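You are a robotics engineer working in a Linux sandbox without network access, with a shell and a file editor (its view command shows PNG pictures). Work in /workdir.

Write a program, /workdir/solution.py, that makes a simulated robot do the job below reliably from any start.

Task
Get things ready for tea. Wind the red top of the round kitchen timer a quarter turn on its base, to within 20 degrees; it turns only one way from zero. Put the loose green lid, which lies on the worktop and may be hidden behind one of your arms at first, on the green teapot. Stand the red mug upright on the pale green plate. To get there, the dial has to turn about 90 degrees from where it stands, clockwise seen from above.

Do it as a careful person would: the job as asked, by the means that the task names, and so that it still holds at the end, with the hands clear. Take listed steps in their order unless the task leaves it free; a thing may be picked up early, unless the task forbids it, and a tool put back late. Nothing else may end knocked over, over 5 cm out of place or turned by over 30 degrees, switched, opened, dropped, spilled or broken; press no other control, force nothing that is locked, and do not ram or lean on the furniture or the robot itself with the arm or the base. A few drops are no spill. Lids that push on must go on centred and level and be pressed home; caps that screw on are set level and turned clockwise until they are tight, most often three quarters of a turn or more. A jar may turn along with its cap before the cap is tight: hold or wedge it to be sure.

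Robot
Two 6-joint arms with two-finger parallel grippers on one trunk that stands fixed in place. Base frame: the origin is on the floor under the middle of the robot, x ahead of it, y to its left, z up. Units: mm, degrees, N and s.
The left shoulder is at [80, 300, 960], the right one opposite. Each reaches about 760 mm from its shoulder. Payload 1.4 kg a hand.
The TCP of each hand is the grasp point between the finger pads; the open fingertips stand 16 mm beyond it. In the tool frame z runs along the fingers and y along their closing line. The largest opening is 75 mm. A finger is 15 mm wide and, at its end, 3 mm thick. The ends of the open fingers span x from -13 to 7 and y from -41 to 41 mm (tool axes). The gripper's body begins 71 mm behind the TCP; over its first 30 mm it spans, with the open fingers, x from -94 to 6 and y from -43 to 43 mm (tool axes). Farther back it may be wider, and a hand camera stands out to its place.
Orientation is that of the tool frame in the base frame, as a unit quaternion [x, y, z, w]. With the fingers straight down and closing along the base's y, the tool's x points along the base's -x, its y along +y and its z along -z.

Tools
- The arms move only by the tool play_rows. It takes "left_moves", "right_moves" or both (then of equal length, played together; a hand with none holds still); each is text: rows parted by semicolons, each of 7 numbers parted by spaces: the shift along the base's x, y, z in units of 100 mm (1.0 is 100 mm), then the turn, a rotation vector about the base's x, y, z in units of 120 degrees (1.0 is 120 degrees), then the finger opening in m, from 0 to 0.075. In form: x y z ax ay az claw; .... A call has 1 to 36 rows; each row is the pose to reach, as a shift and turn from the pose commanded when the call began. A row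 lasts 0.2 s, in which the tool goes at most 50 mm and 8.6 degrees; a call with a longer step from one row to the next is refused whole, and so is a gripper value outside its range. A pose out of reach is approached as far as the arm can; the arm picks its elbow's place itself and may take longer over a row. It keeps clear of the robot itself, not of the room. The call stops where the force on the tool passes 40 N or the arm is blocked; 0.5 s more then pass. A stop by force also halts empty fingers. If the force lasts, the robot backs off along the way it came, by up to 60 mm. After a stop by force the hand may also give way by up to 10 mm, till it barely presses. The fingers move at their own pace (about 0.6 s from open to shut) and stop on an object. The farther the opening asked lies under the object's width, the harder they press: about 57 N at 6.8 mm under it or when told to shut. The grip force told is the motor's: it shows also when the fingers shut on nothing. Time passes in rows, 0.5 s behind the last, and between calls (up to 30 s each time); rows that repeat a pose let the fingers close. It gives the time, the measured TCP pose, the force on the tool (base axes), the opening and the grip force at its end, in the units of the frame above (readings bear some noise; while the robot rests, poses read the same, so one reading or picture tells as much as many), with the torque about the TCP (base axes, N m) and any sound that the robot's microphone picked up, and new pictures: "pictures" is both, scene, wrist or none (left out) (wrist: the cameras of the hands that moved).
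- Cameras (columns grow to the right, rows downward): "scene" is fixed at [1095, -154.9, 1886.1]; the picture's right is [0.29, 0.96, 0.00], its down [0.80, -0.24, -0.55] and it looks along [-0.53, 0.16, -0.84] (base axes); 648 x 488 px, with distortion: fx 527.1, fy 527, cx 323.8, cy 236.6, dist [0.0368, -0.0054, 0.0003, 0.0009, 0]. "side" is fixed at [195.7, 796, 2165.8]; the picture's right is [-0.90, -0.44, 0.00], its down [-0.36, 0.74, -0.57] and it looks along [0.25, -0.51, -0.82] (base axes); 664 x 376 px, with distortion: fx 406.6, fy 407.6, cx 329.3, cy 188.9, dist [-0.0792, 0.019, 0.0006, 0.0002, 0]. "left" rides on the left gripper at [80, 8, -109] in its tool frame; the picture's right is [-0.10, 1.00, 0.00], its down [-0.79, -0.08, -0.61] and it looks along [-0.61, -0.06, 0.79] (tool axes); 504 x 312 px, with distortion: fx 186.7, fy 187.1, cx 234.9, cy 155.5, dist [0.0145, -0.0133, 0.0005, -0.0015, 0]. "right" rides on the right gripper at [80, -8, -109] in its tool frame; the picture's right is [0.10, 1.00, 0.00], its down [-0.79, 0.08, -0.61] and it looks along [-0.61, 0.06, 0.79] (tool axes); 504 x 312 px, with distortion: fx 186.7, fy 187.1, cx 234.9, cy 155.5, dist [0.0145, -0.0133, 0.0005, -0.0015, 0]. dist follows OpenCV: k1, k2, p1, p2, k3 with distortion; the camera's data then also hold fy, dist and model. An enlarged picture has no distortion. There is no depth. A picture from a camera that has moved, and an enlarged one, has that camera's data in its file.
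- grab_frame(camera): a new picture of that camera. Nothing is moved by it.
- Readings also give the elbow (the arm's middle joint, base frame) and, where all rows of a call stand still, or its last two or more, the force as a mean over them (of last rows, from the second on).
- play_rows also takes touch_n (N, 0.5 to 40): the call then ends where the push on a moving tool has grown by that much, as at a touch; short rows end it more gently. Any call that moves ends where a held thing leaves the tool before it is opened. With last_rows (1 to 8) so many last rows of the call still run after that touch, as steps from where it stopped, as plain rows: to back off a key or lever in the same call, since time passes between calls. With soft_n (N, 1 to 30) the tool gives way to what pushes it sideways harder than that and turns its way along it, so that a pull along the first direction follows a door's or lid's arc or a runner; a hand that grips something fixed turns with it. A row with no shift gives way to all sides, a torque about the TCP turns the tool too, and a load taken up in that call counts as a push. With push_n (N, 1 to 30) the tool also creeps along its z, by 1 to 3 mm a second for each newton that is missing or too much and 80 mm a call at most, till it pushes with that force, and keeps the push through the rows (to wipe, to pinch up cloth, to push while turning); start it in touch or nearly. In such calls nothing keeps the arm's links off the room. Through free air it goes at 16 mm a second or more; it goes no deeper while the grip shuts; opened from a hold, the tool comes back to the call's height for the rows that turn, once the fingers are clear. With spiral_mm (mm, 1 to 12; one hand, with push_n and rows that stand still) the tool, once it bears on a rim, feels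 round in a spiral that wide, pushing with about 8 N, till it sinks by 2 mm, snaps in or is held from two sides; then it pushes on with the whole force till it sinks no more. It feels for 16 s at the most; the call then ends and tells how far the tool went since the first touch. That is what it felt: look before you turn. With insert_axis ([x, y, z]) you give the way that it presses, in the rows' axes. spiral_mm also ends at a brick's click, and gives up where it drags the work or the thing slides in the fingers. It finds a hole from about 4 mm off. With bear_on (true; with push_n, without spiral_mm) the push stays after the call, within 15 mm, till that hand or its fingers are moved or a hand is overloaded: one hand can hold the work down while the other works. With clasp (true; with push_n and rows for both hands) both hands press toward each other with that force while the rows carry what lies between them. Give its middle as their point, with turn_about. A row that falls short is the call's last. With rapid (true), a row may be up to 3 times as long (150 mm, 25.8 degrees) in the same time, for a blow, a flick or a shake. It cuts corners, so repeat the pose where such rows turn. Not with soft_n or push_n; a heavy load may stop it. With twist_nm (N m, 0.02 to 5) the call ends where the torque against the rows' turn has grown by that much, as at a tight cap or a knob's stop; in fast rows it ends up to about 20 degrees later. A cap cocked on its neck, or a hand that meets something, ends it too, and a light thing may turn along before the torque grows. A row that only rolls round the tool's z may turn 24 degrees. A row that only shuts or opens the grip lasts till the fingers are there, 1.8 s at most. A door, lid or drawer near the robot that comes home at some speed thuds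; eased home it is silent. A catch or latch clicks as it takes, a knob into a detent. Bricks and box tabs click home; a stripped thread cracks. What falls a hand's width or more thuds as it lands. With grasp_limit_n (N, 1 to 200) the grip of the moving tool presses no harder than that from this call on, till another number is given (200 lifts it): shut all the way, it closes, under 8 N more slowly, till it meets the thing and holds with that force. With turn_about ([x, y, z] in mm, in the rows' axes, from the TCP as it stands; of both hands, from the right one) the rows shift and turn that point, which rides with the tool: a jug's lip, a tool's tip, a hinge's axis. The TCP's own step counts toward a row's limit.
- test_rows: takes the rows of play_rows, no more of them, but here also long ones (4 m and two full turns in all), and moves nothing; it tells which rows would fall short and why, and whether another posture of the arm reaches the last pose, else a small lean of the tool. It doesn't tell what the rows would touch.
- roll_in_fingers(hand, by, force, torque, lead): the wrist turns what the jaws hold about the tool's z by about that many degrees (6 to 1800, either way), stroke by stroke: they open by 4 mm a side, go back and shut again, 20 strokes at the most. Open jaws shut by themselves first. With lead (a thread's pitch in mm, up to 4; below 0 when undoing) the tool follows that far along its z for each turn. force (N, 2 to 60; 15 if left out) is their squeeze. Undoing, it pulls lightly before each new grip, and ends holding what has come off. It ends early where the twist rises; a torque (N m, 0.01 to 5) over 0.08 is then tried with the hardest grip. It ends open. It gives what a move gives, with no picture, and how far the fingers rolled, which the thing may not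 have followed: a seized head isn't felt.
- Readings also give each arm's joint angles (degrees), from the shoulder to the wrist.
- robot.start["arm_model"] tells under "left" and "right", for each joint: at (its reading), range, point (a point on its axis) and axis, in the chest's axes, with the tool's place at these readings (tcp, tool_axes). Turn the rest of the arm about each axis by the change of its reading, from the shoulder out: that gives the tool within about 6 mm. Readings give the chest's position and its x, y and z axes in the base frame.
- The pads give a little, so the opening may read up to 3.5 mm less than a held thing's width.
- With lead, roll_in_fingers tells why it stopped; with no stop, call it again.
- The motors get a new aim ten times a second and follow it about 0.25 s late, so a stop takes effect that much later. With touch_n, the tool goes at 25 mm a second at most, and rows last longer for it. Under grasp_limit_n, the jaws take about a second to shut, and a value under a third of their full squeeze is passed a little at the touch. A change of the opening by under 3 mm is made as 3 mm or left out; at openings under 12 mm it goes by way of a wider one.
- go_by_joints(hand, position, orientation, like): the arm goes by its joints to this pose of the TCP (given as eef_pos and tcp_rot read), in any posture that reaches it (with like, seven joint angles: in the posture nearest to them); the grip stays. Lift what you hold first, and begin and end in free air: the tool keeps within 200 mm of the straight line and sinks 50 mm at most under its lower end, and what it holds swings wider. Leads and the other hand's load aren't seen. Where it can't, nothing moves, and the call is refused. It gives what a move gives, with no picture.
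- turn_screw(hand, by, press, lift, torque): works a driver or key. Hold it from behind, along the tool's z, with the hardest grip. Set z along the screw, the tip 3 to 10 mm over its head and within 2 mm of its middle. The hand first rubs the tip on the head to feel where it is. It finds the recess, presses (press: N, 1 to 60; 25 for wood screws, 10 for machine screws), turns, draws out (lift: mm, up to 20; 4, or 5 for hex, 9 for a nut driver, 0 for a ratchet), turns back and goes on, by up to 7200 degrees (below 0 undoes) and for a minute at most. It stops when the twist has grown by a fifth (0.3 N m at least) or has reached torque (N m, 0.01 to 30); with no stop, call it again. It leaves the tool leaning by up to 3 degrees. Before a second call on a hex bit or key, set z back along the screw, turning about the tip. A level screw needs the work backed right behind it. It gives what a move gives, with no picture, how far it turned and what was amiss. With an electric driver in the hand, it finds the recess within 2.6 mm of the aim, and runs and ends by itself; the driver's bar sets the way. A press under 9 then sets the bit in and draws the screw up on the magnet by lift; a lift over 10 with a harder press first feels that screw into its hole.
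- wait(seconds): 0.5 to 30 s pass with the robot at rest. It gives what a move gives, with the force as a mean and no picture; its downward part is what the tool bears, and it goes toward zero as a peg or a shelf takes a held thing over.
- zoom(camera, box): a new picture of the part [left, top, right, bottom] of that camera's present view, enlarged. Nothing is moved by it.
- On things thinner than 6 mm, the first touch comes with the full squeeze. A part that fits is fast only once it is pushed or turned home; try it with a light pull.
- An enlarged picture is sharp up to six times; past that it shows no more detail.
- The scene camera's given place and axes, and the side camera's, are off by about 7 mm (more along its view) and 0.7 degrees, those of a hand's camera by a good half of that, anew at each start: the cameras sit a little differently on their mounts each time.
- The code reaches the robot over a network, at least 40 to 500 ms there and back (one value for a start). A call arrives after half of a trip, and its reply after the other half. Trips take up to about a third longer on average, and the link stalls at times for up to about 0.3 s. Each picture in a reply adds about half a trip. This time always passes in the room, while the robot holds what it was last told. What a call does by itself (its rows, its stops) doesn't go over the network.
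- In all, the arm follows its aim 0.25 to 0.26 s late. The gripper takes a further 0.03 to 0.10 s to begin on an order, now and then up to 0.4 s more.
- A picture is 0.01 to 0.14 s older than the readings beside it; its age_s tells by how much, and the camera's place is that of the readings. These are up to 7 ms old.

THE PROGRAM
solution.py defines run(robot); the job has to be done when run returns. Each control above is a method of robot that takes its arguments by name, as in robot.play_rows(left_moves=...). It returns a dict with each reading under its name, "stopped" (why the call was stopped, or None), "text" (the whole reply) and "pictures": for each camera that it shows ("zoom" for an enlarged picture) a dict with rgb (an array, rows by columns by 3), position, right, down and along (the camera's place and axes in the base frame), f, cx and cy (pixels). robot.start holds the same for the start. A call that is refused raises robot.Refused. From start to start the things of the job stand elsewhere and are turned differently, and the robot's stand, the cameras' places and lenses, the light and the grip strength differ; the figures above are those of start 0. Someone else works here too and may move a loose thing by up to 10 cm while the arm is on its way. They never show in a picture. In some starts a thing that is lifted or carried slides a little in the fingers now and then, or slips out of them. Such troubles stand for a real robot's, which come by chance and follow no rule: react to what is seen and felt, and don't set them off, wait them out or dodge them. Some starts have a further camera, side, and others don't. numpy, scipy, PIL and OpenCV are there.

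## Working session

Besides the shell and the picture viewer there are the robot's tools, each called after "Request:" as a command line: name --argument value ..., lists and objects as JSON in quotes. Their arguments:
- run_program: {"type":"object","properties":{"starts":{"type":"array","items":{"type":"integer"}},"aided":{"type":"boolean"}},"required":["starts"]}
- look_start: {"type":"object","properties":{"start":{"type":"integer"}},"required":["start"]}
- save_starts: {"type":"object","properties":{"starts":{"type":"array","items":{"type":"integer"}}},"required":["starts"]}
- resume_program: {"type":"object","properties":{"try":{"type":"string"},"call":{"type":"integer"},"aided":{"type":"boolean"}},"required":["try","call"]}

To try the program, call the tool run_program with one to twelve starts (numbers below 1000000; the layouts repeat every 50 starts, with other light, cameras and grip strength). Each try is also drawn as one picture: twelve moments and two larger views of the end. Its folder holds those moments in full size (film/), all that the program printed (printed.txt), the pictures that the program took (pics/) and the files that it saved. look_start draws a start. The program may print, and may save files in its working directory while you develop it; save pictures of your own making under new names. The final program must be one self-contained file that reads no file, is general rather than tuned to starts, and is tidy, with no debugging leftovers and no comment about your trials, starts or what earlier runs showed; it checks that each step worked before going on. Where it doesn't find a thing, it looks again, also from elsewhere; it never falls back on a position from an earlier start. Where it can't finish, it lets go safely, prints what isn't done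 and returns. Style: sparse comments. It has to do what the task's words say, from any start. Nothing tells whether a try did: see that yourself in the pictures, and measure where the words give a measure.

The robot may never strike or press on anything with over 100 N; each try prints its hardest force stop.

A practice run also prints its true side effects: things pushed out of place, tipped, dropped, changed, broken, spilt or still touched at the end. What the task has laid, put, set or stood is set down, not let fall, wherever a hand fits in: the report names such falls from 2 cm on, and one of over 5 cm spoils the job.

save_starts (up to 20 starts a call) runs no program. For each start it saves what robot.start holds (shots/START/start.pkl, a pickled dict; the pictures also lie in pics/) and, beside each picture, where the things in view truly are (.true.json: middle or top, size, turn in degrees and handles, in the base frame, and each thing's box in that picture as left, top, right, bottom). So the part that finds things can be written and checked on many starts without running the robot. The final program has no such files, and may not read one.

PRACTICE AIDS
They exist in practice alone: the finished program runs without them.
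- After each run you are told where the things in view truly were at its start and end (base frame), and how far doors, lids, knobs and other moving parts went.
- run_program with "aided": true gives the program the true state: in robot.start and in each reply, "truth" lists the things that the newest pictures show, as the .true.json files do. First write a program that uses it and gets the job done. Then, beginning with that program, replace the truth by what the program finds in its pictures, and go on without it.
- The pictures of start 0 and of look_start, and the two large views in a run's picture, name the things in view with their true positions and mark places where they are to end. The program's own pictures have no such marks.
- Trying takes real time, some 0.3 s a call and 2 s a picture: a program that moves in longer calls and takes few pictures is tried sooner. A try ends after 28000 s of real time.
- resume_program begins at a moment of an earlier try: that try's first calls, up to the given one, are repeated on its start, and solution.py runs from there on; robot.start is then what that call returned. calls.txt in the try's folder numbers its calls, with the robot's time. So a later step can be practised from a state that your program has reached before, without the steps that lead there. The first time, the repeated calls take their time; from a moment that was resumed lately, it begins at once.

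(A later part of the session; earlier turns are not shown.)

```bash
cd /workdir; cat > t2.py <<'E'
import pickle, json, numpy as np, cv2
for g in range(5):
    ims=[]
    for s in range(g*8,g*8+8):
        d=pickle.load(open(f'shots/{s}/start.pkl','rb'))
        im=d['pictures']['scene']['rgb'][:,:,::-1].copy()
        im=cv2.resize(im,(486,366),interpolation=cv2.INTER_AREA)
        cv2.putText(im,str(s),(5,25),0,0.9,(0,255,255),2)
        ims.append(im)
    cv2.imwrite(f'm{g}.png',np.vstack([np.hstack(ims[:4]),np.hstack(ims[4:])]))
for s in range(40):
    d=pickle.load(open(f'shots/{s}/start.pkl','rb'))
    T={}
    for c in d['pictures']:
        for t in json.load(open(f'shots/{s}/pics/000_{c}.true.json'))['things']:
            T[t['name']]=t
    print(s,len(d['pictures']),np.round(d['left_eef_pos']),np.round(d['right_eef_pos']),d['chest position'], *[ (n[:3],[int(v) for v in T[n]['centre'][:2]],T[n].get('yaw')) for n in ['teapot lid','teapot','kitchen timer','mug','side plate']], [n for n in T if n not in ['teapot lid','teapot','kitchen timer','mug','side plate','dial']], T['mug']['size'],T['mug']['foot_top_z'])
E
python3 t2.py
```

```text
0 4 [394. 301. 890.] [ 394. -298.  884.] [-0.1, -0.0, 960.2] ('tea', [663, -386], -42.0) ('tea', [596, -163], -17.0) ('kit', [573, 76], -14.0) ('mug', [669, 229], -91.0) ('sid', [624, 443], -79.0) ['sponge'] [116.0, 78.0, 95.0] [900.0, 995.0]
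1 4 [300. 246. 884.] [ 300. -246.  884.] [-0.1, -0.0, 960.1] ('tea', [565, -491], 46.0) ('tea', [492, -256], -137.0) ('kit', [530, -64], 82.0) ('mug', [502, 68], -33.0) ('sid', [445, 397], 79.0) ['sponge'] [116.0, 78.0, 95.0] [900.0, 995.0]
2 4 [399. 298. 884.] [ 397. -303.  884.] [-0.1, 0.1, 959.9] ('tea', [664, -357], -98.0) ('tea', [637, -90], 110.0) ('kit', [536, 157], 28.0) ('mug', [655, 222], 93.0) ('sid', [580, 471], 163.0) [] [116.0, 78.0, 95.0] [900.0, 995.0]
3 4 [397. 301. 885.] [ 306. -302.  884.] [0.1, 0.0, 959.9] ('tea', [629, -451], -88.0) ('tea', [558, -215], -143.0) ('kit', [536, -22], -119.0) ('mug', [664, 183], -85.0) ('sid', [589, 430], 23.0) [] [116.0, 78.0, 95.0] [900.0, 995.0]
4 4 [306. 298. 885.] [ 398. -300.  885.] [0.1, 0.1, 959.9] ('tea', [627, -407], 168.0) ('tea', [589, -156], -130.0) ('kit', [665, 88], 131.0) ('mug', [517, 203], 14.0) ('sid', [566, 460], -41.0) ['sponge'] [116.0, 78.0, 95.0] [900.0, 995.0]
5 4 [399. 301. 885.] [ 397. -297.  884.] [-0.1, 0.0, 959.9] ('tea', [647, -376], 28.0) ('tea', [569, -154], 131.0) ('kit', [567, 38], -3.0) ('mug', [572, 162], -61.0) ('sid', [559, 393], -102.0) ['sponge'] [116.0, 78.0, 95.0] [900.0, 995.0]
6 4 [399. 304. 886.] [ 396. -303.  884.] [-0.1, 0.0, 960.1] ('tea', [645, -409], -85.0) ('tea', [627, -169], 74.0) ('kit', [493, 153], 135.0) ('mug', [625, 160], 20.0) ('sid', [585, 446], -55.0) [] [116.0, 78.0, 95.0] [900.0, 995.0]
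7 4 [398. 301. 887.] [ 395. -303.  886.] [0.1, -0.0, 959.9] ('tea', [655, -402], 81.0) ('tea', [617, -184], -18.0) ('kit', [629, 95], -84.0) ('mug', [570, 200], -178.0) ('sid', [619, 381], 95.0) [] [116.0, 78.0, 95.0] [900.0, 995.0]
8 4 [398. 302. 885.] [ 397. -298.  884.] [0.1, 0.0, 960.2] ('tea', [713, -376], -82.0) ('tea', [672, -150], -3.0) ('kit', [645, 38], -31.0) ('mug', [580, 211], -176.0) ('sid', [611, 501], -110.0) [] [116.0, 78.0, 95.0] [900.0, 995.0]
9 4 [398. 297. 886.] [ 306. -300.  885.] [0.1, 0.1, 960.0] ('tea', [651, -421], -79.0) ('tea', [571, -217], -152.0) ('kit', [509, 15], 173.0) ('mug', [600, 204], 113.0) ('sid', [595, 427], -122.0) [] [116.0, 78.0, 95.0] [900.0, 995.0]
10 4 [398. 303. 885.] [ 398. -297.  884.] [0.1, 0.1, 959.8] ('tea', [659, -387], 69.0) ('tea', [585, -176], -90.0) ('kit', [488, 24], -66.0) ('mug', [631, 202], 32.0) ('sid', [586, 454], -106.0) [] [116.0, 78.0, 95.0] [900.0, 995.0]
11 4 [398. 303. 885.] [ 398. -298.  884.] [0.0, -0.0, 960.0] ('tea', [631, -392], 107.0) ('tea', [559, -186], -178.0) ('kit', [643, 5], -57.0) ('mug', [576, 220], 45.0) ('sid', [573, 475], -109.0) [] [116.0, 78.0, 95.0] [900.0, 995.0]
12 4 [306. 298. 885.] [ 398. -302.  884.] [-0.0, 0.0, 960.1] ('tea', [642, -400], 166.0) ('tea', [617, -160], -47.0) ('kit', [530, 35], -17.0) ('mug', [537, 209], -53.0) ('sid', [557, 439], -42.0) [] [116.0, 78.0, 95.0] [900.0, 995.0]
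13 4 [398. 297. 886.] [ 398. -299.  885.] [0.1, 0.0, 960.1] ('tea', [654, -323], 127.0) ('tea', [609, -102], 138.0) ('kit', [523, 87], 168.0) ('mug', [589, 213], -93.0) ('sid', [548, 478], 91.0) [] [116.0, 78.0, 95.0] [900.0, 995.0]
14 4 [397. 297. 887.] [ 397. -300.  885.] [0.1, 0.2, 960.0] ('tea', [642, -399], -99.0) ('tea', [608, -160], 153.0) ('kit', [544, 105], -6.0) ('mug', [663, 252], -94.0) ('sid', [551, 451], -174.0) ['sponge'] [116.0, 78.0, 95.0] [900.0, 995.0]
15 4 [397. 301. 885.] [ 397. -302.  884.] [0.0, 0.1, 960.0] ('tea', [665, -399], -70.0) ('tea', [609, -173], 59.0) ('kit', [627, 34], -57.0) ('mug', [528, 175], 52.0) ('sid', [579, 444], 178.0) [] [116.0, 78.0, 95.0] [900.0, 995.0]
16 4 [ 319.  302. 1032.] [ 236. -462. 1034.] [-0.0, -0.1, 960.0] ('tea', [480, -447], -6.0) ('tea', [448, -243], -70.0) ('kit', [439, -40], -41.0) ('mug', [495, 155], -103.0) ('sid', [461, 381], -51.0) [] [116.0, 78.0, 95.0] [900.0, 995.0]
17 4 [398. 303. 885.] [ 396. -303.  884.] [-0.0, -0.0, 960.0] ('tea', [708, -344], -180.0) ('tea', [671, -99], 6.0) ('kit', [561, 131], 96.0) ('mug', [686, 213], 59.0) ('sid', [622, 424], -9.0) [] [116.0, 78.0, 95.0] [900.0, 995.0]
18 4 [397. 302. 885.] [ 393. -299.  884.] [-0.1, -0.0, 960.1] ('tea', [645, -390], -90.0) ('tea', [582, -188], -104.0) ('kit', [543, 6], 154.0) ('mug', [598, 231], -176.0) ('sid', [559, 517], 98.0) [] [116.0, 78.0, 95.0] [900.0, 995.0]
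19 4 [400. 297. 887.] [ 398. -300.  886.] [0.0, -0.0, 960.0] ('tea', [626, -394], -172.0) ('tea', [570, -195], -87.0) ('kit', [495, 25], 164.0) ('mug', [542, 158], 56.0) ('sid', [557, 392], -61.0) [] [116.0, 78.0, 95.0] [900.0, 995.0]
20 4 [396. 299. 887.] [ 396. -302.  886.] [0.0, 0.2, 959.9] ('tea', [637, -375], 175.0) ('tea', [585, -176], -90.0) ('kit', [625, 31], -107.0) ('mug', [655, 191], 46.0) ('sid', [614, 404], 172.0) ['sponge'] [116.0, 78.0, 95.0] [900.0, 995.0]
21 4 [396. 301. 888.] [ 399. -303.  885.] [0.0, 0.0, 959.9] ('tea', [657, -327], -104.0) ('tea', [620, -103], 97.0) ('kit', [600, 145], 3.0) ('mug', [601, 263], 132.0) ('sid', [624, 476], -106.0) [] [116.0, 78.0, 95.0] [900.0, 995.0]
22 4 [307. 301. 885.] [ 307. -299.  885.] [0.1, -0.3, 960.1] ('tea', [604, -343], 137.0) ('tea', [574, -122], -105.0) ('kit', [447, 110], -115.0) ('mug', [614, 240], 0.0) ('sid', [497, 487], 4.0) [] [116.0, 78.0, 95.0] [900.0, 995.0]
23 4 [397. 300. 884.] [ 399. -298.  884.] [-0.1, 0.0, 960.0] ('tea', [681, -329], 87.0) ('tea', [624, -122], -93.0) ('kit', [611, 69], 31.0) ('mug', [635, 258], -132.0) ('sid', [593, 479], 0.0) [] [116.0, 78.0, 95.0] [900.0, 995.0]
24 4 [303. 300. 892.] [ 398. -300.  885.] [0.2, -0.1, 960.0] ('tea', [645, -340], -90.0) ('tea', [590, -144], -95.0) ('kit', [646, 121], 153.0) ('mug', [526, 264], 107.0) ('sid', [557, 547], -1.0) [] [116.0, 78.0, 95.0] [900.0, 995.0]
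25 4 [397. 300. 885.] [ 397. -301.  885.] [-0.0, -0.2, 960.1] ('tea', [639, -373], -179.0) ('tea', [578, -180], 176.0) ('kit', [524, 50], 126.0) ('mug', [625, 184], -146.0) ('sid', [587, 415], 166.0) [] [116.0, 78.0, 95.0] [900.0, 995.0]
26 4 [397. 300. 887.] [ 398. -301.  886.] [0.1, -0.0, 960.1] ('tea', [628, -385], -13.0) ('tea', [596, -179], -142.0) ('kit', [607, 50], 93.0) ('mug', [558, 192], -86.0) ('sid', [608, 430], 137.0) [] [116.0, 78.0, 95.0] [900.0, 995.0]
27 4 [399. 300. 886.] [ 397. -300.  884.] [0.2, 0.0, 960.0] ('tea', [714, -403], -101.0) ('tea', [642, -161], -107.0) ('kit', [560, 136], -20.0) ('mug', [666, 135], 98.0) ('sid', [647, 449], -25.0) [] [116.0, 78.0, 95.0] [900.0, 995.0]
28 4 [394. 303. 890.] [ 399. -303.  884.] [-0.1, 0.1, 959.9] ('tea', [655, -372], 107.0) ('tea', [589, -160], 50.0) ('kit', [494, 130], 52.0) ('mug', [620, 104], 10.0) ('sid', [624, 450], -174.0) [] [116.0, 78.0, 95.0] [900.0, 995.0]
29 4 [398. 301. 886.] [ 398. -300.  885.] [-0.1, 0.0, 960.2] ('tea', [639, -385], 134.0) ('tea', [574, -164], 49.0) ('kit', [654, 56], 35.0) ('mug', [567, 237], 176.0) ('sid', [606, 434], 51.0) ['sponge'] [116.0, 78.0, 95.0] [900.0, 995.0]
30 4 [399. 298. 886.] [ 398. -303.  884.] [0.0, -0.0, 959.9] ('tea', [633, -368], -57.0) ('tea', [587, -158], 82.0) ('kit', [494, 108], -101.0) ('mug', [554, 219], -18.0) ('sid', [589, 487], -11.0) ['sponge'] [116.0, 78.0, 95.0] [900.0, 995.0]
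31 4 [398. 300. 885.] [ 398. -300.  884.] [-0.1, 0.0, 959.9] ('tea', [710, -356], 1.0) ('tea', [639, -113], 147.0) ('kit', [564, 141], -1.0) ('mug', [673, 204], 95.0) ('sid', [634, 525], 144.0) [] [116.0, 78.0, 95.0] [900.0, 995.0]
32 4 [397. 300. 885.] [ 394. -298.  884.] [-0.2, 0.1, 960.0] ('tea', [664, -398], -179.0) ('tea', [584, -171], 126.0) ('kit', [643, 46], 23.0) ('mug', [512, 199], -179.0) ('sid', [615, 410], -76.0) [] [116.0, 78.0, 95.0] [900.0, 995.0]
33 4 [303. 300. 890.] [ 399. -301.  886.] [0.1, 0.0, 960.1] ('tea', [631, -439], -150.0) ('tea', [559, -209], -97.0) ('kit', [538, 25], 155.0) ('mug', [656, 166], 162.0) ('sid', [538, 400], 4.0) [] [116.0, 78.0, 95.0] [900.0, 995.0]
34 4 [398. 299. 885.] [ 399. -303.  884.] [-0.1, -0.0, 960.0] ('tea', [645, -390], -90.0) ('tea', [618, -177], 139.0) ('kit', [514, 92], 65.0) ('mug', [645, 186], 85.0) ('sid', [609, 406], 70.0) [] [116.0, 78.0, 95.0] [900.0, 995.0]
35 4 [398. 300. 885.] [ 398. -303.  884.] [-0.1, 0.1, 960.0] ('tea', [639, -319], 0.0) ('tea', [613, -121], -163.0) ('kit', [521, 188], -157.0) ('mug', [679, 240], 100.0) ('sid', [629, 468], -5.0) [] [116.0, 78.0, 95.0] [900.0, 995.0]
36 4 [396. 303. 886.] [ 399. -301.  885.] [0.1, 0.2, 960.0] ('tea', [697, -378], -47.0) ('tea', [656, -180], 31.0) ('kit', [611, 28], 18.0) ('mug', [629, 162], 146.0) ('sid', [615, 457], 111.0) [] [116.0, 78.0, 95.0] [900.0, 995.0]
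37 4 [396. 300. 885.] [ 398. -300.  885.] [0.1, 0.0, 959.9] ('tea', [668, -344], 106.0) ('tea', [581, -164], 157.0) ('kit', [591, 88], 28.0) ('mug', [566, 235], -158.0) ('sid', [568, 484], -56.0) ['sponge'] [116.0, 78.0, 95.0] [900.0, 995.0]
38 4 [396. 301. 885.] [ 398. -298.  884.] [-0.1, -0.1, 960.1] ('tea', [690, -444], 120.0) ('tea', [631, -212], 163.0) ('kit', [589, 107], -73.0) ('mug', [599, 234], -15.0) ('sid', [614, 447], 134.0) [] [116.0, 78.0, 95.0] [900.0, 995.0]
39 4 [397. 299. 884.] [ 394. -299.  884.] [0.1, -0.1, 960.0] ('tea', [670, -390], 45.0) ('tea', [617, -174], 164.0) ('kit', [556, 23], -121.0) ('mug', [602, 244], 42.0) ('sid', [560, 527], 14.0) ['sponge'] [116.0, 78.0, 95.0] [900.0, 995.0]
```

View /workdir/m0.png

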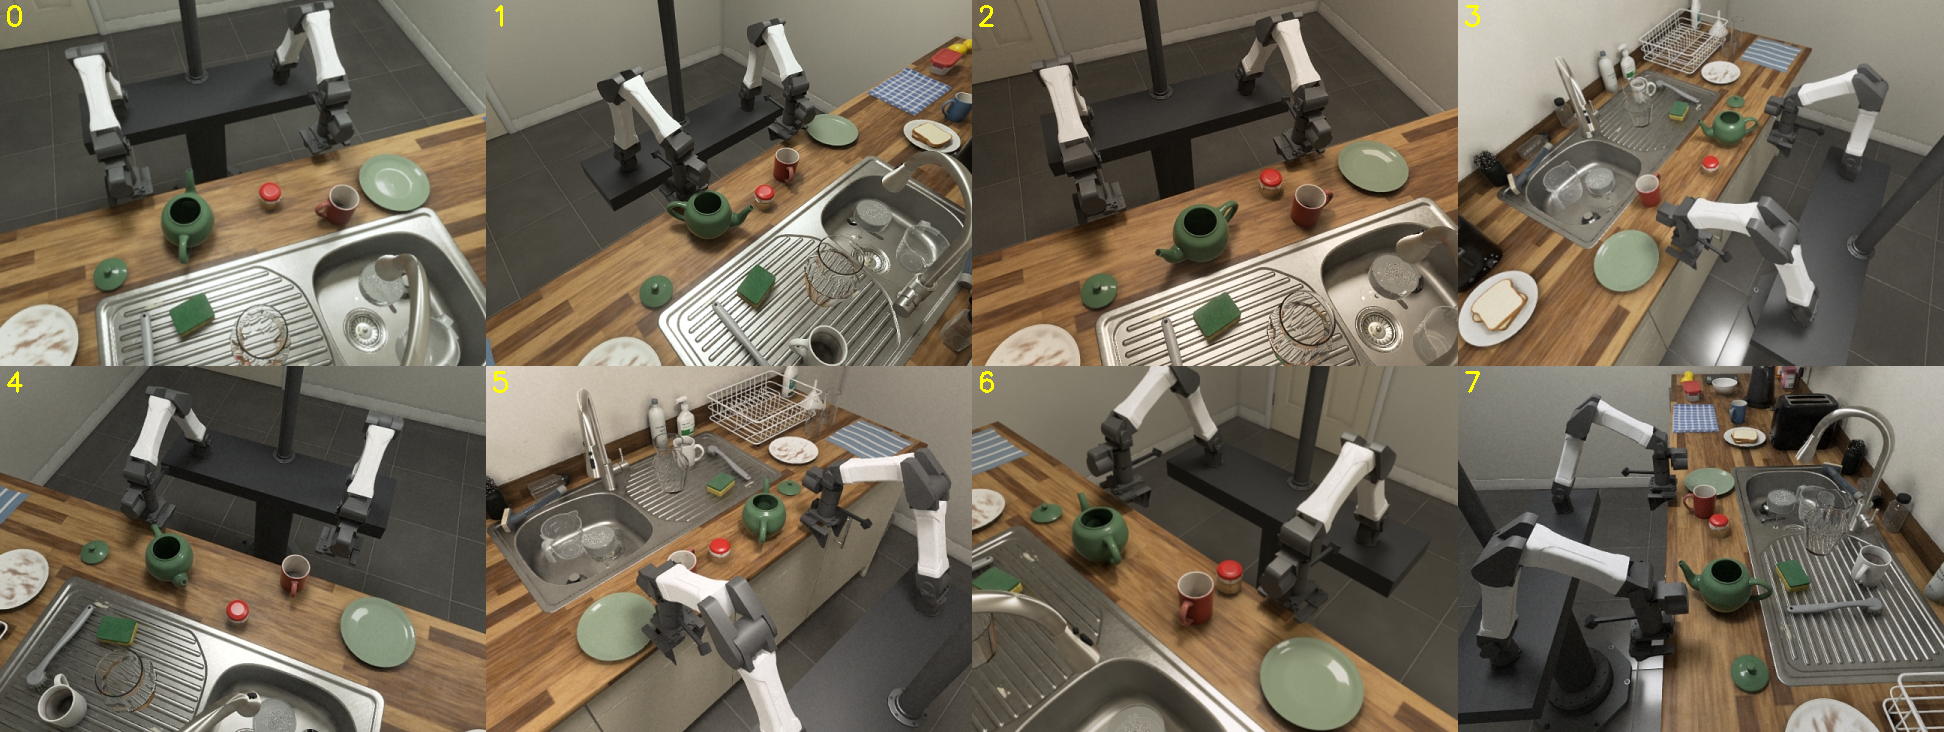

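View /workdir/m1.png

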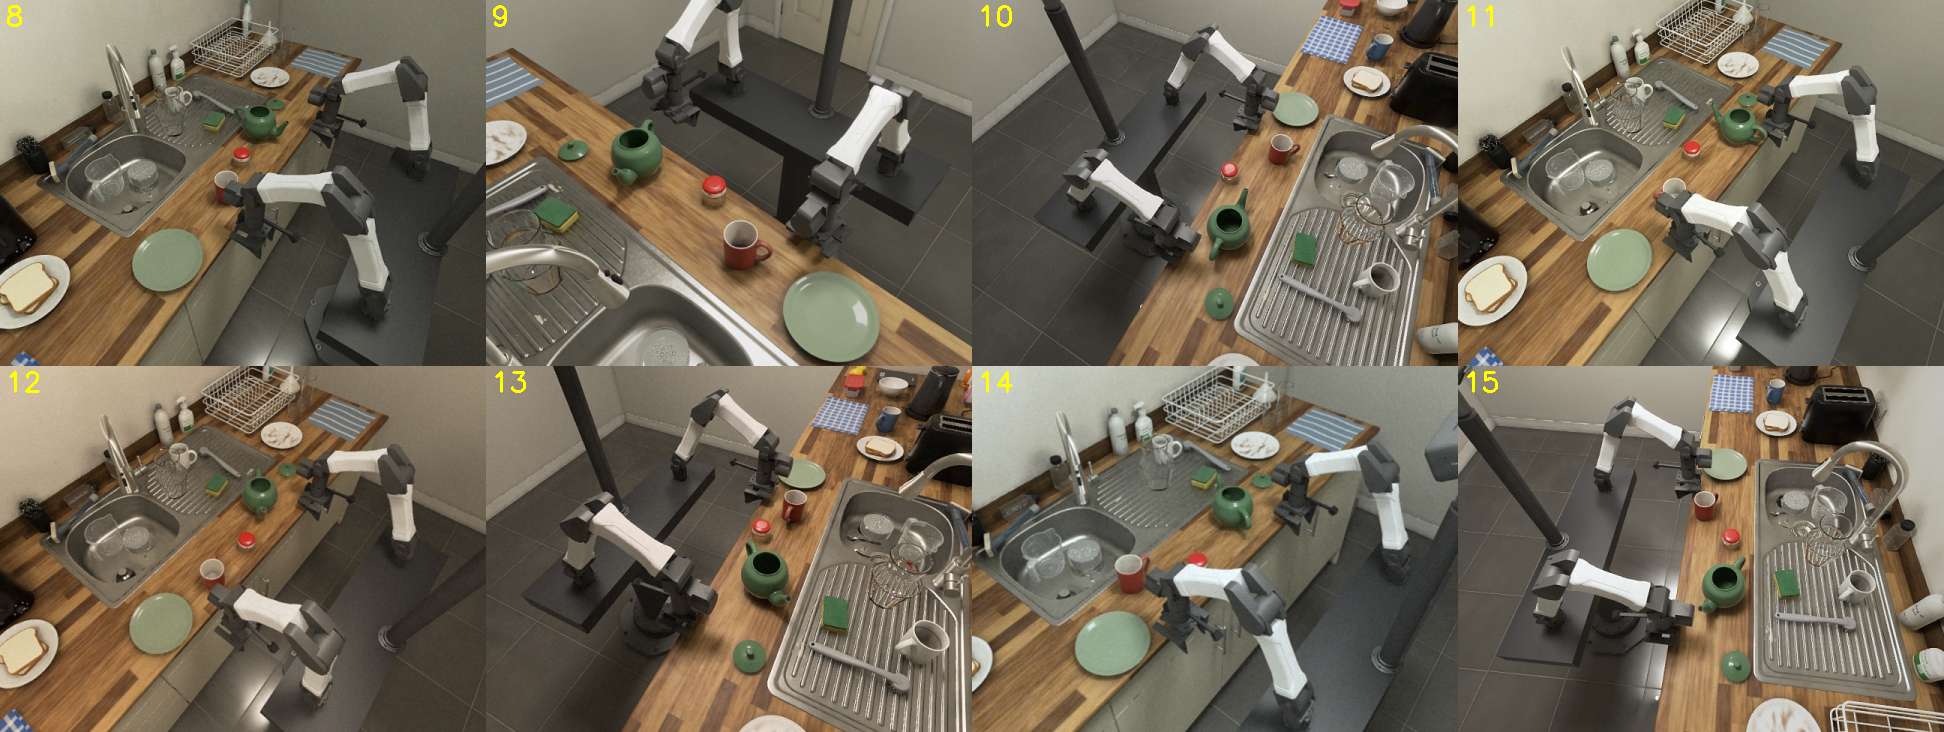

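View /workdir/m2.png

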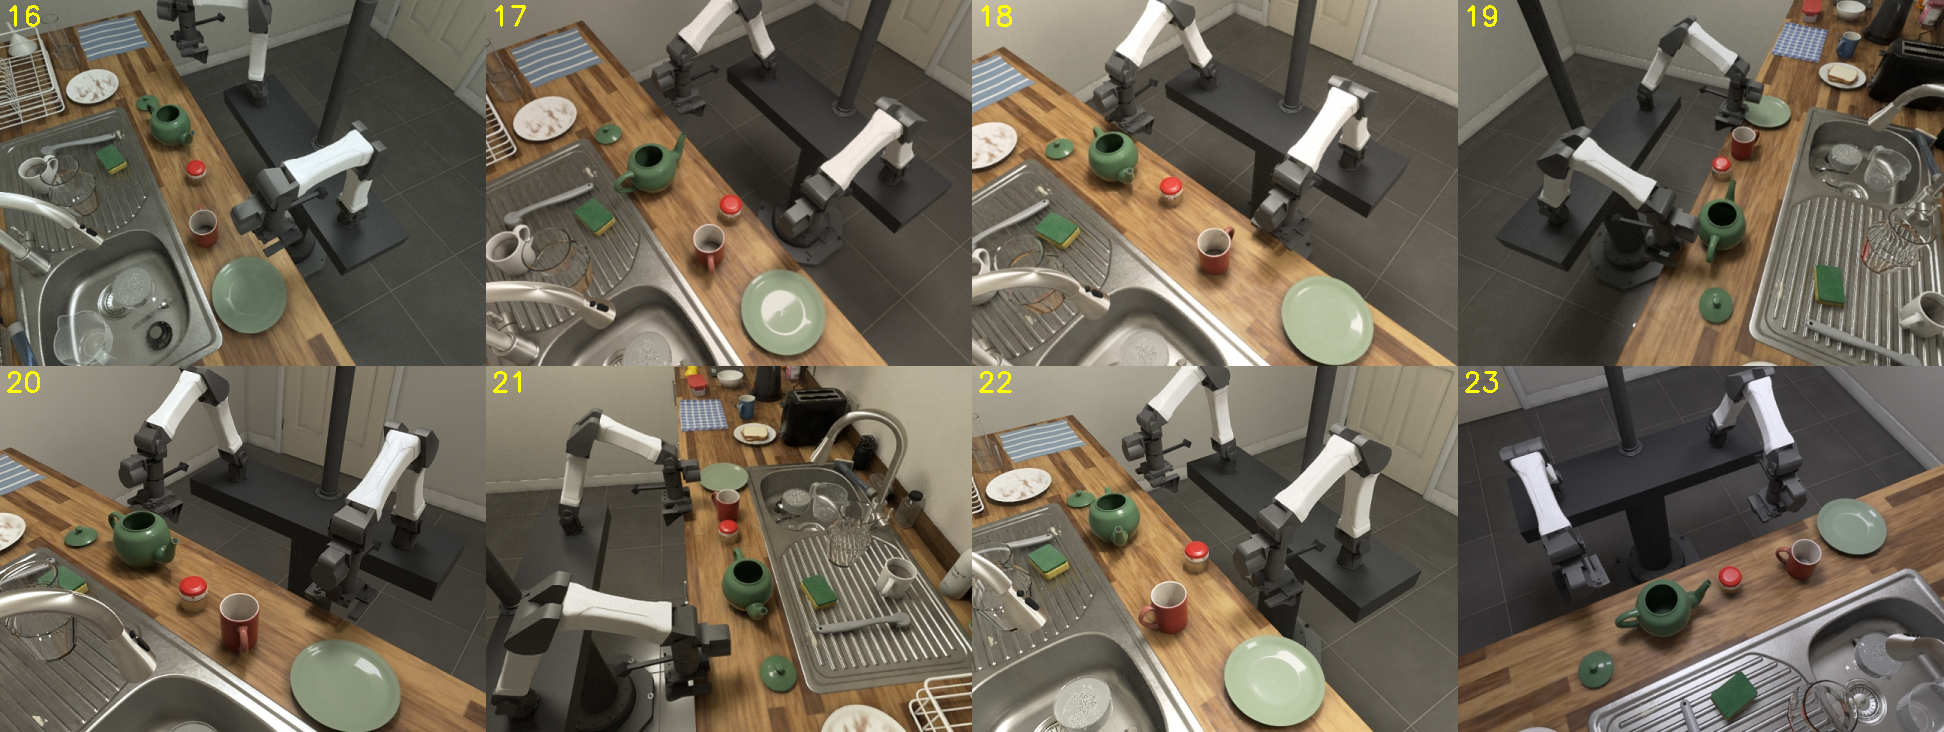

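```bash
cd /workdir; cat > solution.py <<'E'
import numpy as np, cv2, pickle
def run(robot):
    s=robot.start
    print(s['truth'])
    T={t['name']:t for t in s['truth']} if isinstance(s['truth'],list) else s['truth']
    import json
    for n,box in [('timer',(330,230,390,290)),('lid',(105,330,190,400)),('pot',(180,215,320,360)),('mug',(400,230,500,315)),('plate',(465,190,590,295))]:
        r=robot.zoom(camera='scene',box=list(box))
        p=r['pictures']['zoom']
        print(n,{k:(v.shape if k=='rgb' else v) for k,v in p.items()}, r['text'])
        cv2.imwrite(f'z_{n}.png',p['rgb'][:,:,::-1])
    for n,box in [('stimer',(305,175,345,215)),('slid',(335,95,375,128)),('spot',(315,115,385,170))]:
        r=robot.zoom(camera='side',box=list(box))
        p=r['pictures']['zoom']
        cv2.imwrite(f'z_{n}.png',p['rgb'][:,:,::-1])
    rows=';'.join(f'0 0 {0.4*i} 0 0 0 0.075' for i in range(1,7))
    r=robot.play_rows(left_moves=rows,right_moves=rows,pictures='both')
    print(r['text']); print(r.keys())
    r=robot.test_rows(left_moves='2 0 0 0 0 0 0.075; 3 0 0 0 0 0 0.075; 4 0 0 0 0 0 0.075')
    print(r)
    rows=';'.join(f'{0.4*i} {-0.4*i} {-0.1*i} 0 0 0 0.075' for i in range(1,6))
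    rows2=';'.join(f'{0.4*i} 0 {-0.1*i} 0 0 0 0.075' for i in range(1,6))
    r=robot.play_rows(left_moves=rows,right_moves=rows2,pictures='both')
    print(r['text'])
    r=robot.wait(seconds=1)
    print(r['text'])
    r=robot.zoom(camera='left',box=[100,0,400,200])
    p=r['pictures']['zoom']
    print({k:(v.shape if k=='rgb' else v) for k,v in p.items()}, r['text'])
    r=robot.grab_frame(camera='left')
    print(r.keys(), r['text'])
    print([a for a in dir(robot)])
E
```

```text
(no output)
```

Request:
run_program --starts '[0]' --aided true

```text
start 0: the program crashed; ended at 4 s after 11 calls; force stops 0; side effects: none; picture: runs/003_start0/film.png
truly, at the start (base frame, mm): dial middle [573.0, 76.0, 948.0], turned to 0.0 degrees (shut 0.0, open 355.0); teapot lid middle [663.0, -386.0, 920.0], turned -42.0 degrees; teapot middle [596.0, -163.0, 959.0], turned -17.0 degrees; mug middle [669.0, 229.0, 947.0], turned -91.0 degrees; side plate middle [624.0, 443.0, 910.0], turned -79.0 degrees; kitchen timer middle [573.0, 76.0, 917.0], turned -14.0 degrees; sponge middle [825.0, -207.0, 914.0]
truly, at the end (base frame, mm): dial middle [573.0, 76.0, 948.0], turned to 0.0 degrees (shut 0.0, open 355.0); teapot lid middle [663.0, -386.0, 920.0], turned -42.0 degrees; teapot middle [596.0, -163.0, 959.0], turned -17.0 degrees; mug middle [669.0, 229.0, 947.0], turned -91.0 degrees; side plate middle [624.0, 443.0, 910.0], turned -79.0 degrees; kitchen timer middle [573.0, 76.0, 917.0], turned -14.0 degrees; sponge middle [825.0, -207.0, 914.0]
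truly, parts that move: dial turns from 0 (shut) to 355 (open) degrees: 0 at the start, 0 to 0 on the way, 0 at the end
ce', 'right_torque', 'right_gripper_width', 'right_finger_force', 'right_joint angles', 'right_elbow', 'right hand out of reach, approached as far as the arm can', "left joints allow a turn about the tool's z of", "right joints allow a turn about the tool's z of", 'chest position', 'chest axes', 'truth', 'pictures'])
{'stopped': None, 'text': 'left hand would fall short: row 1, 2, 3 (row 1: joint 4 at its end (1 is at the shoulder); short by 196.0 mm and 0.0 degrees; no clear posture reaches the last pose from here)', 'left hand would fall short': 'row 1, 2, 3 (row 1: joint 4 at its end (1 is at the shoulder); short by 196.0 mm and 0.0 degrees; no clear posture reaches the last pose from here)', 'truth': [{'name': 'dial', 'centre': [573.0, 76.0, 948.0], 'moves': 'turns', 'axis': [0.0, 0.0, -1.0], 'pivot': [573.0, 76.0, 939.0], 'now': 0.0, 'shut_open': [0.0, 355.0]}, {'name': 'teapot lid', 'centre': [663.0, -386.0, 920.0], 'size': [86.0, 86.0, 40.0], 'yaw': -42.0, 'tilt': 0, 'foot_top_z': [900.0, 940.0], 'handles': [[663.0, -386.0, 936.0]]}, {'name': 'teapot', 'centre': [596.0, -163.0, 959.0], 'size': [253.0, 140.0, 119.0], 'yaw': -17.0, 'tilt': 0, 'foot_top_z': [900.0, 1019.0], 'handles': [[711.0, -199.0, 968.0]]}, {'name': 'mug', 'centre': [669.0, 229.0, 947.0], 'size': [116.0, 78.0, 95.0], 'yaw': -91.0, 'tilt': 0, 'foot_top_z': [900.0, 995.0], 'handles': [[668.0, 176.0, 955.0]]}, {'name': 'side plate', 'centre': [624.0, 443.0, 910.0], 'size': [200.0, 197.0, 20.0], 'yaw': -79.0, 'tilt': 0, 'foot_top_z': [900.0, 920.0]}, {'name': 'kitchen timer', 'centre': [573.0, 76.0, 917.0], 'size': [62.0, 62.0, 34.0], 'yaw': -14.0, 'tilt': 0, 'foot_top_z': [900.0, 934.0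]}, {'name': 'sponge', 'centre': [825.0, -207.0, 914.0], 'corners': [[864.0, -245.0, 901.0], [845.0, -157.0, 926.0], [786.0, -169.0, 901.0], [805.0, -257.0, 926.0]], 'top_z': 929.0}], 'pictures': {}}
Traceback (most recent call last):
  File "solution.py", line 23, in run
    r=robot.play_rows(left_moves=rows,right_moves=rows2,pictures='both')
Refused: row 1 steps farther than a row can; nothing moved
```

```bash
cd /workdir; ls runs/003_start0 runs/003_start0/*/; cat runs/003_start0/calls.txt; cut -c1-600 runs/003_start0/printed.txt | head -60; cd runs/003_start0; python3 -c "
import cv2,numpy as np
ims=[cv2.imread(f'z_{n}.png') for n in ['timer','lid','pot','mug','plate','stimer','slid','spot']]
print([i.shape for i in ims])
ims=[cv2.resize(i,(480,int(480*i.shape[0]/i.shape[1]))) for i in ims]
ims=[cv2.copyMakeBorder(i,0,max(0,500-i.shape[0]),0,0,0)[:500] for i in ims]
cv2.imwrite('/workdir/m0.png',np.vstack([np.hstack(ims[:4]),np.hstack(ims[4:])]))
"
```

```text
runs/003_start0:
calls.txt
film
film.png
pics
printed.txt
solution.py
z_lid.png
z_mug.png
z_plate.png
z_pot.png
z_slid.png
z_spot.png
z_stimer.png
z_timer.png

runs/003_start0/film/:
00_0s.png
01_0s.png
02_4s.png
03_4s.png
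04_4s.png
05_4s.png
06_4s.png
07_4s.png
08_4s.png
09_4s.png
10_4s.png
11_4s.png

runs/003_start0/pics/:
000_left.json
000_left.png
000_right.json
000_right.png
000_scene.json
000_scene.png
000_side.json
000_side.png
001_zoom.json
001_zoom.png
002_zoom.json
002_zoom.png
003_zoom.json
003_zoom.png
004_zoom.json
004_zoom.png
005_zoom.json
005_zoom.png
006_zoom.json
006_zoom.png
007_zoom.json
007_zoom.png
008_zoom.json
008_zoom.png
009_left.json
009_left.png
009_right.json
009_right.png
009_scene.json
009_scene.png
1 0.2 s zoom
2 0.4 s zoom
3 0.7 s zoom
4 1.0 s zoom
5 1.2 s zoom
6 1.5 s zoom
7 1.8 s zoom
8 2.1 s zoom
9 3.7 s play_rows
10 4.1 s test_rows
[{'name': 'dial', 'centre': [573.0, 76.0, 948.0], 'moves': 'turns', 'axis': [0.0, 0.0, -1.0], 'pivot': [573.0, 76.0, 939.0], 'now': 0.0, 'shut_open': [0.0, 355.0]}, {'name': 'teapot lid', 'centre': [663.0, -386.0, 920.0], 'size': [86.0, 86.0, 40.0], 'yaw': -42.0, 'tilt': 0, 'foot_top_z': [900.0, 940.0], 'handles': [[663.0, -386.0, 936.0]]}, {'name': 'teapot', 'centre': [596.0, -163.0, 959.0], 'size': [253.0, 140.0, 119.0], 'yaw': -17.0, 'tilt': 0, 'foot_top_z': [900.0, 1019.0], 'handles': [[711.0, -199.0, 968.0]]}, {'name': 'mug', 'centre': [669.0, 229.0, 947.0], 'size': [116.0, 78.0, 95.0], '
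timer {'position': array([1095. , -154.9, 1886.1]), 'right': array([0.2917, 0.9565, 0.    ]), 'down': array([ 0.799 , -0.2437, -0.5497]), 'along': array([-0.5258,  0.1604, -0.8354]), 'f': 4283.5, 'cx': 30.0, 'cy': 53.7, 'age_s': 0.023, 'rgb': (488, 648, 3)} 8.13 times; it has an f, cx and cy of its own
lid {'position': array([1095. , -154.9, 1886.1]), 'right': array([0.2917, 0.9565, 0.    ]), 'down': array([ 0.799 , -0.2437, -0.5497]), 'along': array([-0.5258,  0.1604, -0.8354]), 'f': 3683.9, 'cx': 1549.2, 'cy': -648.5, 'age_s': 0.026, 'rgb': (488, 648, 3)} 6.99 times; it has an f, cx and cy of its own
pot {'position': array([1095. , -154.9, 1886.1]), 'right': array([0.2917, 0.9565, 0.    ]), 'down': array([ 0.799 , -0.2437, -0.5497]), 'along': array([-0.5258,  0.1604, -0.8354]), 'f': 1775.6, 'cx': 572.0, 'cy': 72.6, 'age_s': 0.029, 'rgb': (488, 648, 3)} 3.37 times; it has an f, cx and cy of its own
mug {'position': array([1095. , -154.9, 1886.1]), 'right': array([0.2917, 0.9565, 0.    ]), 'down': array([ 0.799 , -0.2437, -0.5497]), 'along': array([-0.5258,  0.1604, -0.8354]), 'f': 3026.8, 'cx': -398.0, 'cy': 37.9, 'age_s': 0.032, 'rgb': (488, 648, 3)} 5.74 times; it has an f, cx and cy of its own
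plate {'position': array([1095. , -154.9, 1886.1]), 'right': array([0.2917, 0.9565, 0.    ]), 'down': array([ 0.799 , -0.2437, -0.5497]), 'along': array([-0.5258,  0.1604, -0.8354]), 'f': 2456.9, 'cx': -618.1, 'cy': 216.3, 'age_s': 0.045, 'rgb': (488, 648, 3)} 4.66 times; it has an f, cx and cy of its own
clock: 3.7
left_eef_pos: [393.5, 301.5, 1001.4]
left_tcp_rot: [0.001, 1.0, 0.0, -0.012]
left_force: [-0.8, -0.6, -2.4]
left_torque: [-0.05, -0.05, -0.01]
left_gripper_width: 75.0
left_finger_force: 0.0
left_joint angles: [-0.2, 25.7, 0.0, 68.3, 87.4, 90.0, -0.3]
left_elbow: [194.9, 301.3, 1197.9]
left hand out of reach, approached as far as the arm can: row 4 (row 4: joint 4 at its end (1 is at the shoulder); short by 42.0 mm and 0.0 degrees)
right_eef_pos: [395.4, -297.8, 1002.9]
right_tcp_rot: [-0.004, 1.0, 0.003, -0.01]
right_force: [-1.7, -0.4, -2.3]
right_torque: [0.02, -0.04, 0.01]
right_gripper_width: 75.0
right_finger_force: 0.0
right_joint angles: [0.2, 26.1, 0.0, 67.3, 87.7, 89.6, -0.2]
right_elbow: [195.9, -299.1, 1197.0]
right hand out of reach, approached as far as the arm can: row 4 (row 4: joint 4 at its end (1 is at the shoulder); short by 37.0 mm and 0.0 degrees)
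left joints allow a turn about the tool's z of: [120.0, -120.0]
right joints allow a turn about the tool's z of: [120.0, -120.0]
chest position: [-0.1, -0.0, 960.2]
chest axes: [[1.0, 0.0, 0.0], [0.0, 1.0, 0.0], [0.0, 0.0, 1.0]]
dict_keys(['stopped', 'text', 'clock', 'left_eef_pos', 'left_tcp_rot', 'left_force', 'left_torque', 'left_gripper_width', 'left_finger_force', 'left_joint angles', 'left_elbow', 'left hand out of reach, approached as far as the arm can', 'right_eef_pos', 'right_tcp_rot', 'right_force', 'right_torque', 'right_gripper_width', 'right_finger_force', 'right_joint angles', 'right_elbow', 'right hand out of reach, approached as far as the arm can', "left joints allow a turn about the tool's z of", "right joints allow a turn about the tool's z of", 'chest position', 'chest axes', 'truth', 'pictures'])
{'stopped': None, 'text': 'left hand would fall short: row 1, 2, 3 (row 1: joint 4 at its end (1 is at the shoulder); short by 196.0 mm and 0.0 degrees; no clear posture reaches the last pose from here)', 'left hand would fall short': 'row 1, 2, 3 (row 1: joint 4 at its end (1 is at the shoulder); short by 196.0 mm and 0.0 degrees; no clear posture reaches the last pose from here)', 'truth': [{'name': 'dial', 'centre': [573.0, 76.0, 948.0], 'moves': 'turns', 'axis': [0.0, 0.0, -1.0], 'pivot': [573.0, 76.0, 939.0], 'now': 0.0, 'shut_open': [0.0, 355.0]}, {'name': 'teapot lid', 'centre': [663.0,
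Traceback (most recent call last):
  File "solution.py", line 23, in run
    r=robot.play_rows(left_moves=rows,right_moves=rows2,pictures='both')
Refused: row 1 steps farther than a row can; nothing moved
[(488, 648, 3), (488, 648, 3), (488, 648, 3), (488, 648, 3), (488, 648, 3), (377, 664, 3), (377, 664, 3), (377, 664, 3)]
```

View /workdir/m0.png

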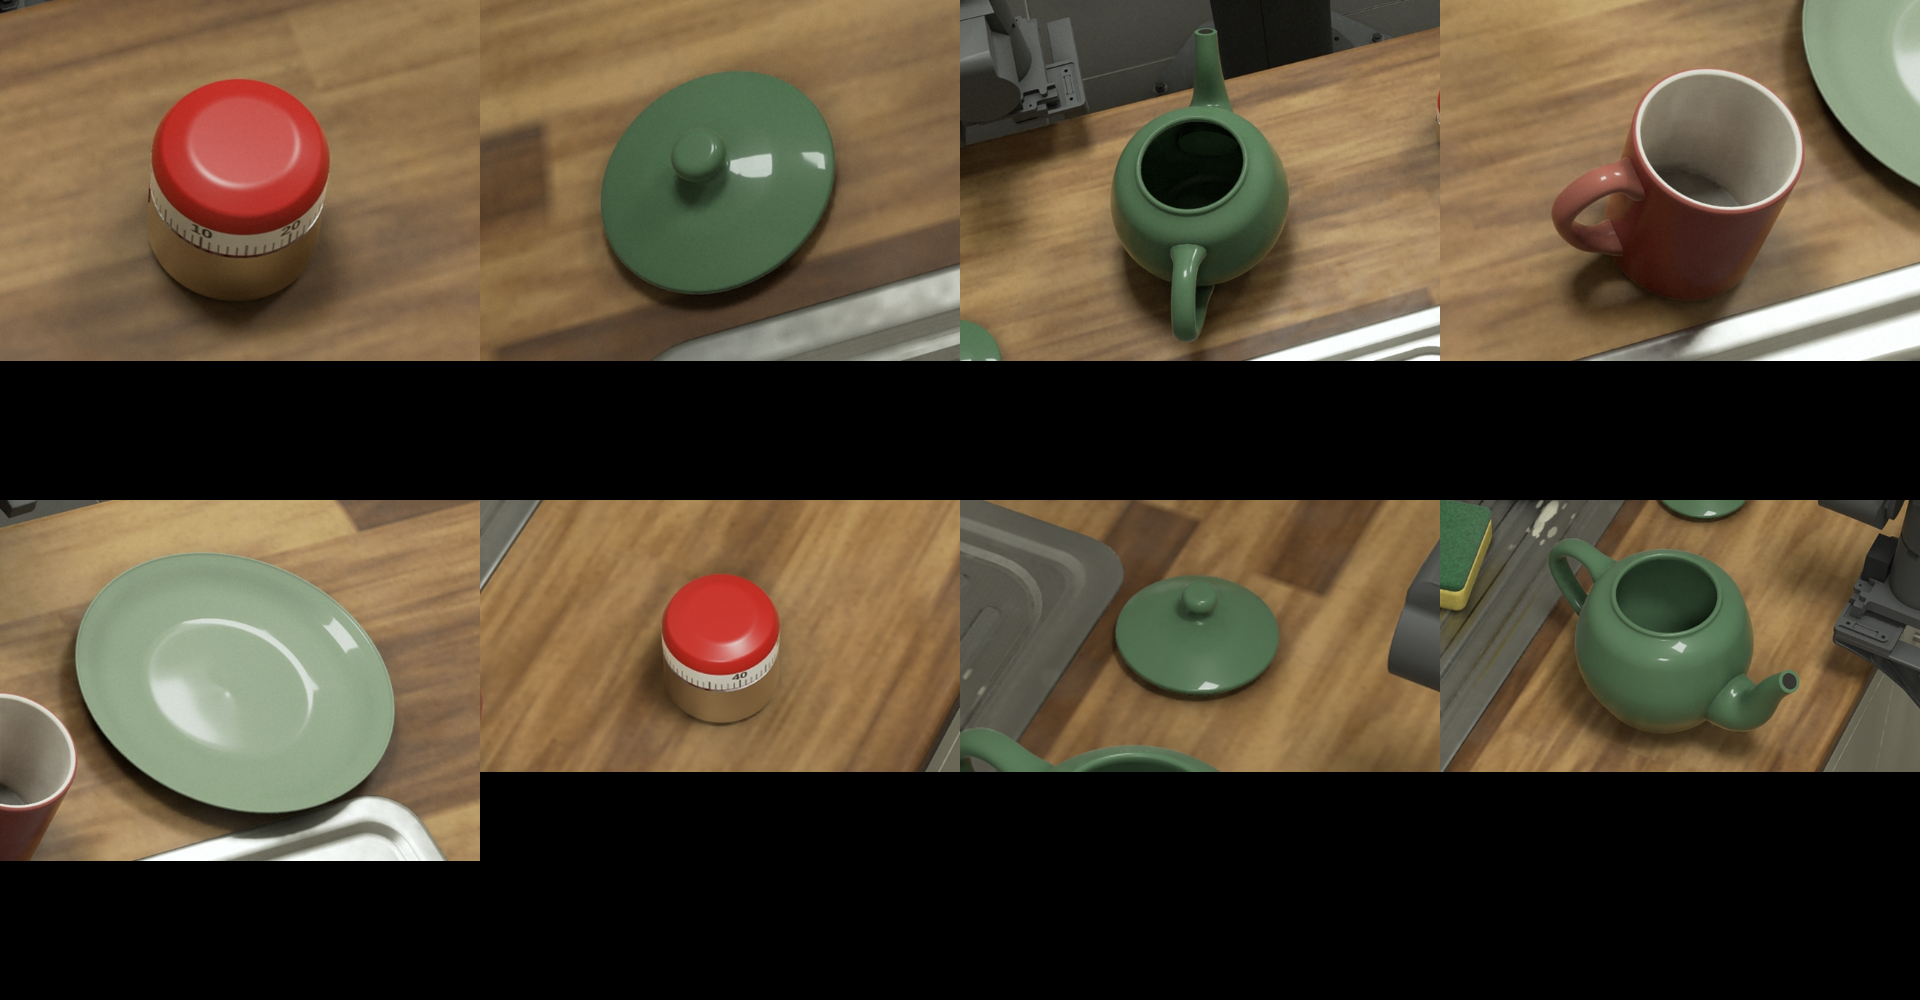

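```bash
cd /workdir; cat > kin.py <<'E'
import numpy as np, pickle
from scipy.spatial.transform import Rotation as Rot
class Arm:
    def __init__(s,m,chest):
        idx=[0,1,3,4,5,6]
        s.at=np.array(m['at'])[idx]; s.rng=np.array(m['range'])[idx]
        s.pt=np.array(m['point'])[idx]+chest; s.ax=np.array(m['axis'])[idx]
        s.ax/=np.linalg.norm(s.ax,axis=1)[:,None]
        s.tcp=np.array(m['tcp'])+chest; s.R=np.array(m['tool_axes']).T
    def fk(s,q):
        R=np.eye(3);t=np.zeros(3);P=[];A=[]
        for i in range(6):
            P.append(R@s.pt[i]+t);A.append(R@s.ax[i])
            Ri=Rot.from_rotvec(s.ax[i]*np.radians(q[i]-s.at[i])).as_matrix()
            t=t+R@(s.pt[i]-Ri@s.pt[i]);R=R@Ri
        return R@s.tcp+t,R@s.R,np.array(P),np.array(A)
    def ik(s,p,R,q=None):
        q=s.at.copy() if q is None else q.copy()
        for _ in range(60):
            p0,R0,P,A=s.fk(q)
            e=np.r_[p-p0,200*Rot.from_matrix(R@R0.T).as_rotvec()]
            if np.linalg.norm(e)<.05:break
            J=np.vstack([np.cross(A,p0-P).T,200*A.T])
            d=np.degrees(J.T@np.linalg.solve(J@J.T+25*np.eye(6),e))
            q+=d*min(1,20/np.abs(d).max())
        return q,np.linalg.norm(e),np.minimum(q-s.rng[:,0],s.rng[:,1]-q).min()
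DOWN=np.diag([-1.,1,-1])
def ori(yaw,pitch): return Rot.from_euler('z',yaw,degrees=True).as_matrix()@Rot.from_euler('y',-pitch,degrees=True).as_matrix()@DOWN
if __name__=='__main__':
    d=pickle.load(open('shots/0/start.pkl','rb'))
    a=Arm(d['arm_model']['left'],np.array(d['chest position']))
    print(a.R)
    for z in [935,950,980,1020,1050,1080,1120,1160,1200]:
        print('z',z,end=': ')
        for r in [250,300,350,400,450,500,550,600,650,700,750]:
            ok=[]
            for pitch in range(-20,71,2):
                q,e,m=a.ik(np.array([60+r,300,z]),ori(0,pitch))
                if e<1 and m>3 and q[2]<170: ok.append(pitch)
            print(f'{r}:{min(ok)}..{max(ok)}' if ok else f'{r}:-',end='  ')
        print()
E
python3 kin.py
```

```text
[[-0.9998  0.0026 -0.0173]
 [ 0.0026  1.     -0.0013]
 [ 0.0173 -0.0013 -0.9999]]
z 935: 250:-20..68  300:-14..70  350:-8..70  400:-2..70  450:6..70  500:14..70  550:26..70  600:36..70  650:48..70  700:60..70  750:-  
z 950: 250:-18..70  300:-12..70  350:-6..70  400:0..70  450:8..70  500:16..70  550:26..70  600:38..70  650:48..70  700:60..70  750:-  
z 980: 250:-10..70  300:-6..70  350:0..70  400:4..70  450:12..70  500:20..70  550:30..70  600:40..70  650:52..70  700:64..70  750:-  
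z 1020: 250:0..70  300:2..70  350:6..70  400:12..70  450:18..70  500:26..70  550:34..70  600:44..70  650:56..70  700:68..70  750:-  
z 1050: 250:8..70  300:10..70  350:12..70  400:16..70  450:22..70  500:30..70  550:38..70  600:48..70  650:58..70  700:70..70  750:-  
z 1080: 250:16..70  300:16..70  350:18..70  400:22..70  450:26..70  500:34..70  550:44..70  600:52..70  650:62..70  700:-  750:-  
z 1120: 250:24..70  300:24..70  350:26..70  400:28..70  450:34..70  500:40..70  550:50..70  600:58..70  650:68..70  700:-  750:-  
z 1160: 250:34..70  300:32..70  350:34..70  400:36..70  450:42..70  500:48..70  550:56..70  600:64..70  650:-  700:-  750:-  
z 1200: 250:42..70  300:40..70  350:42..70  400:44..70  450:50..70  500:56..70  550:62..70  600:-  650:-  700:-  750:-  
```

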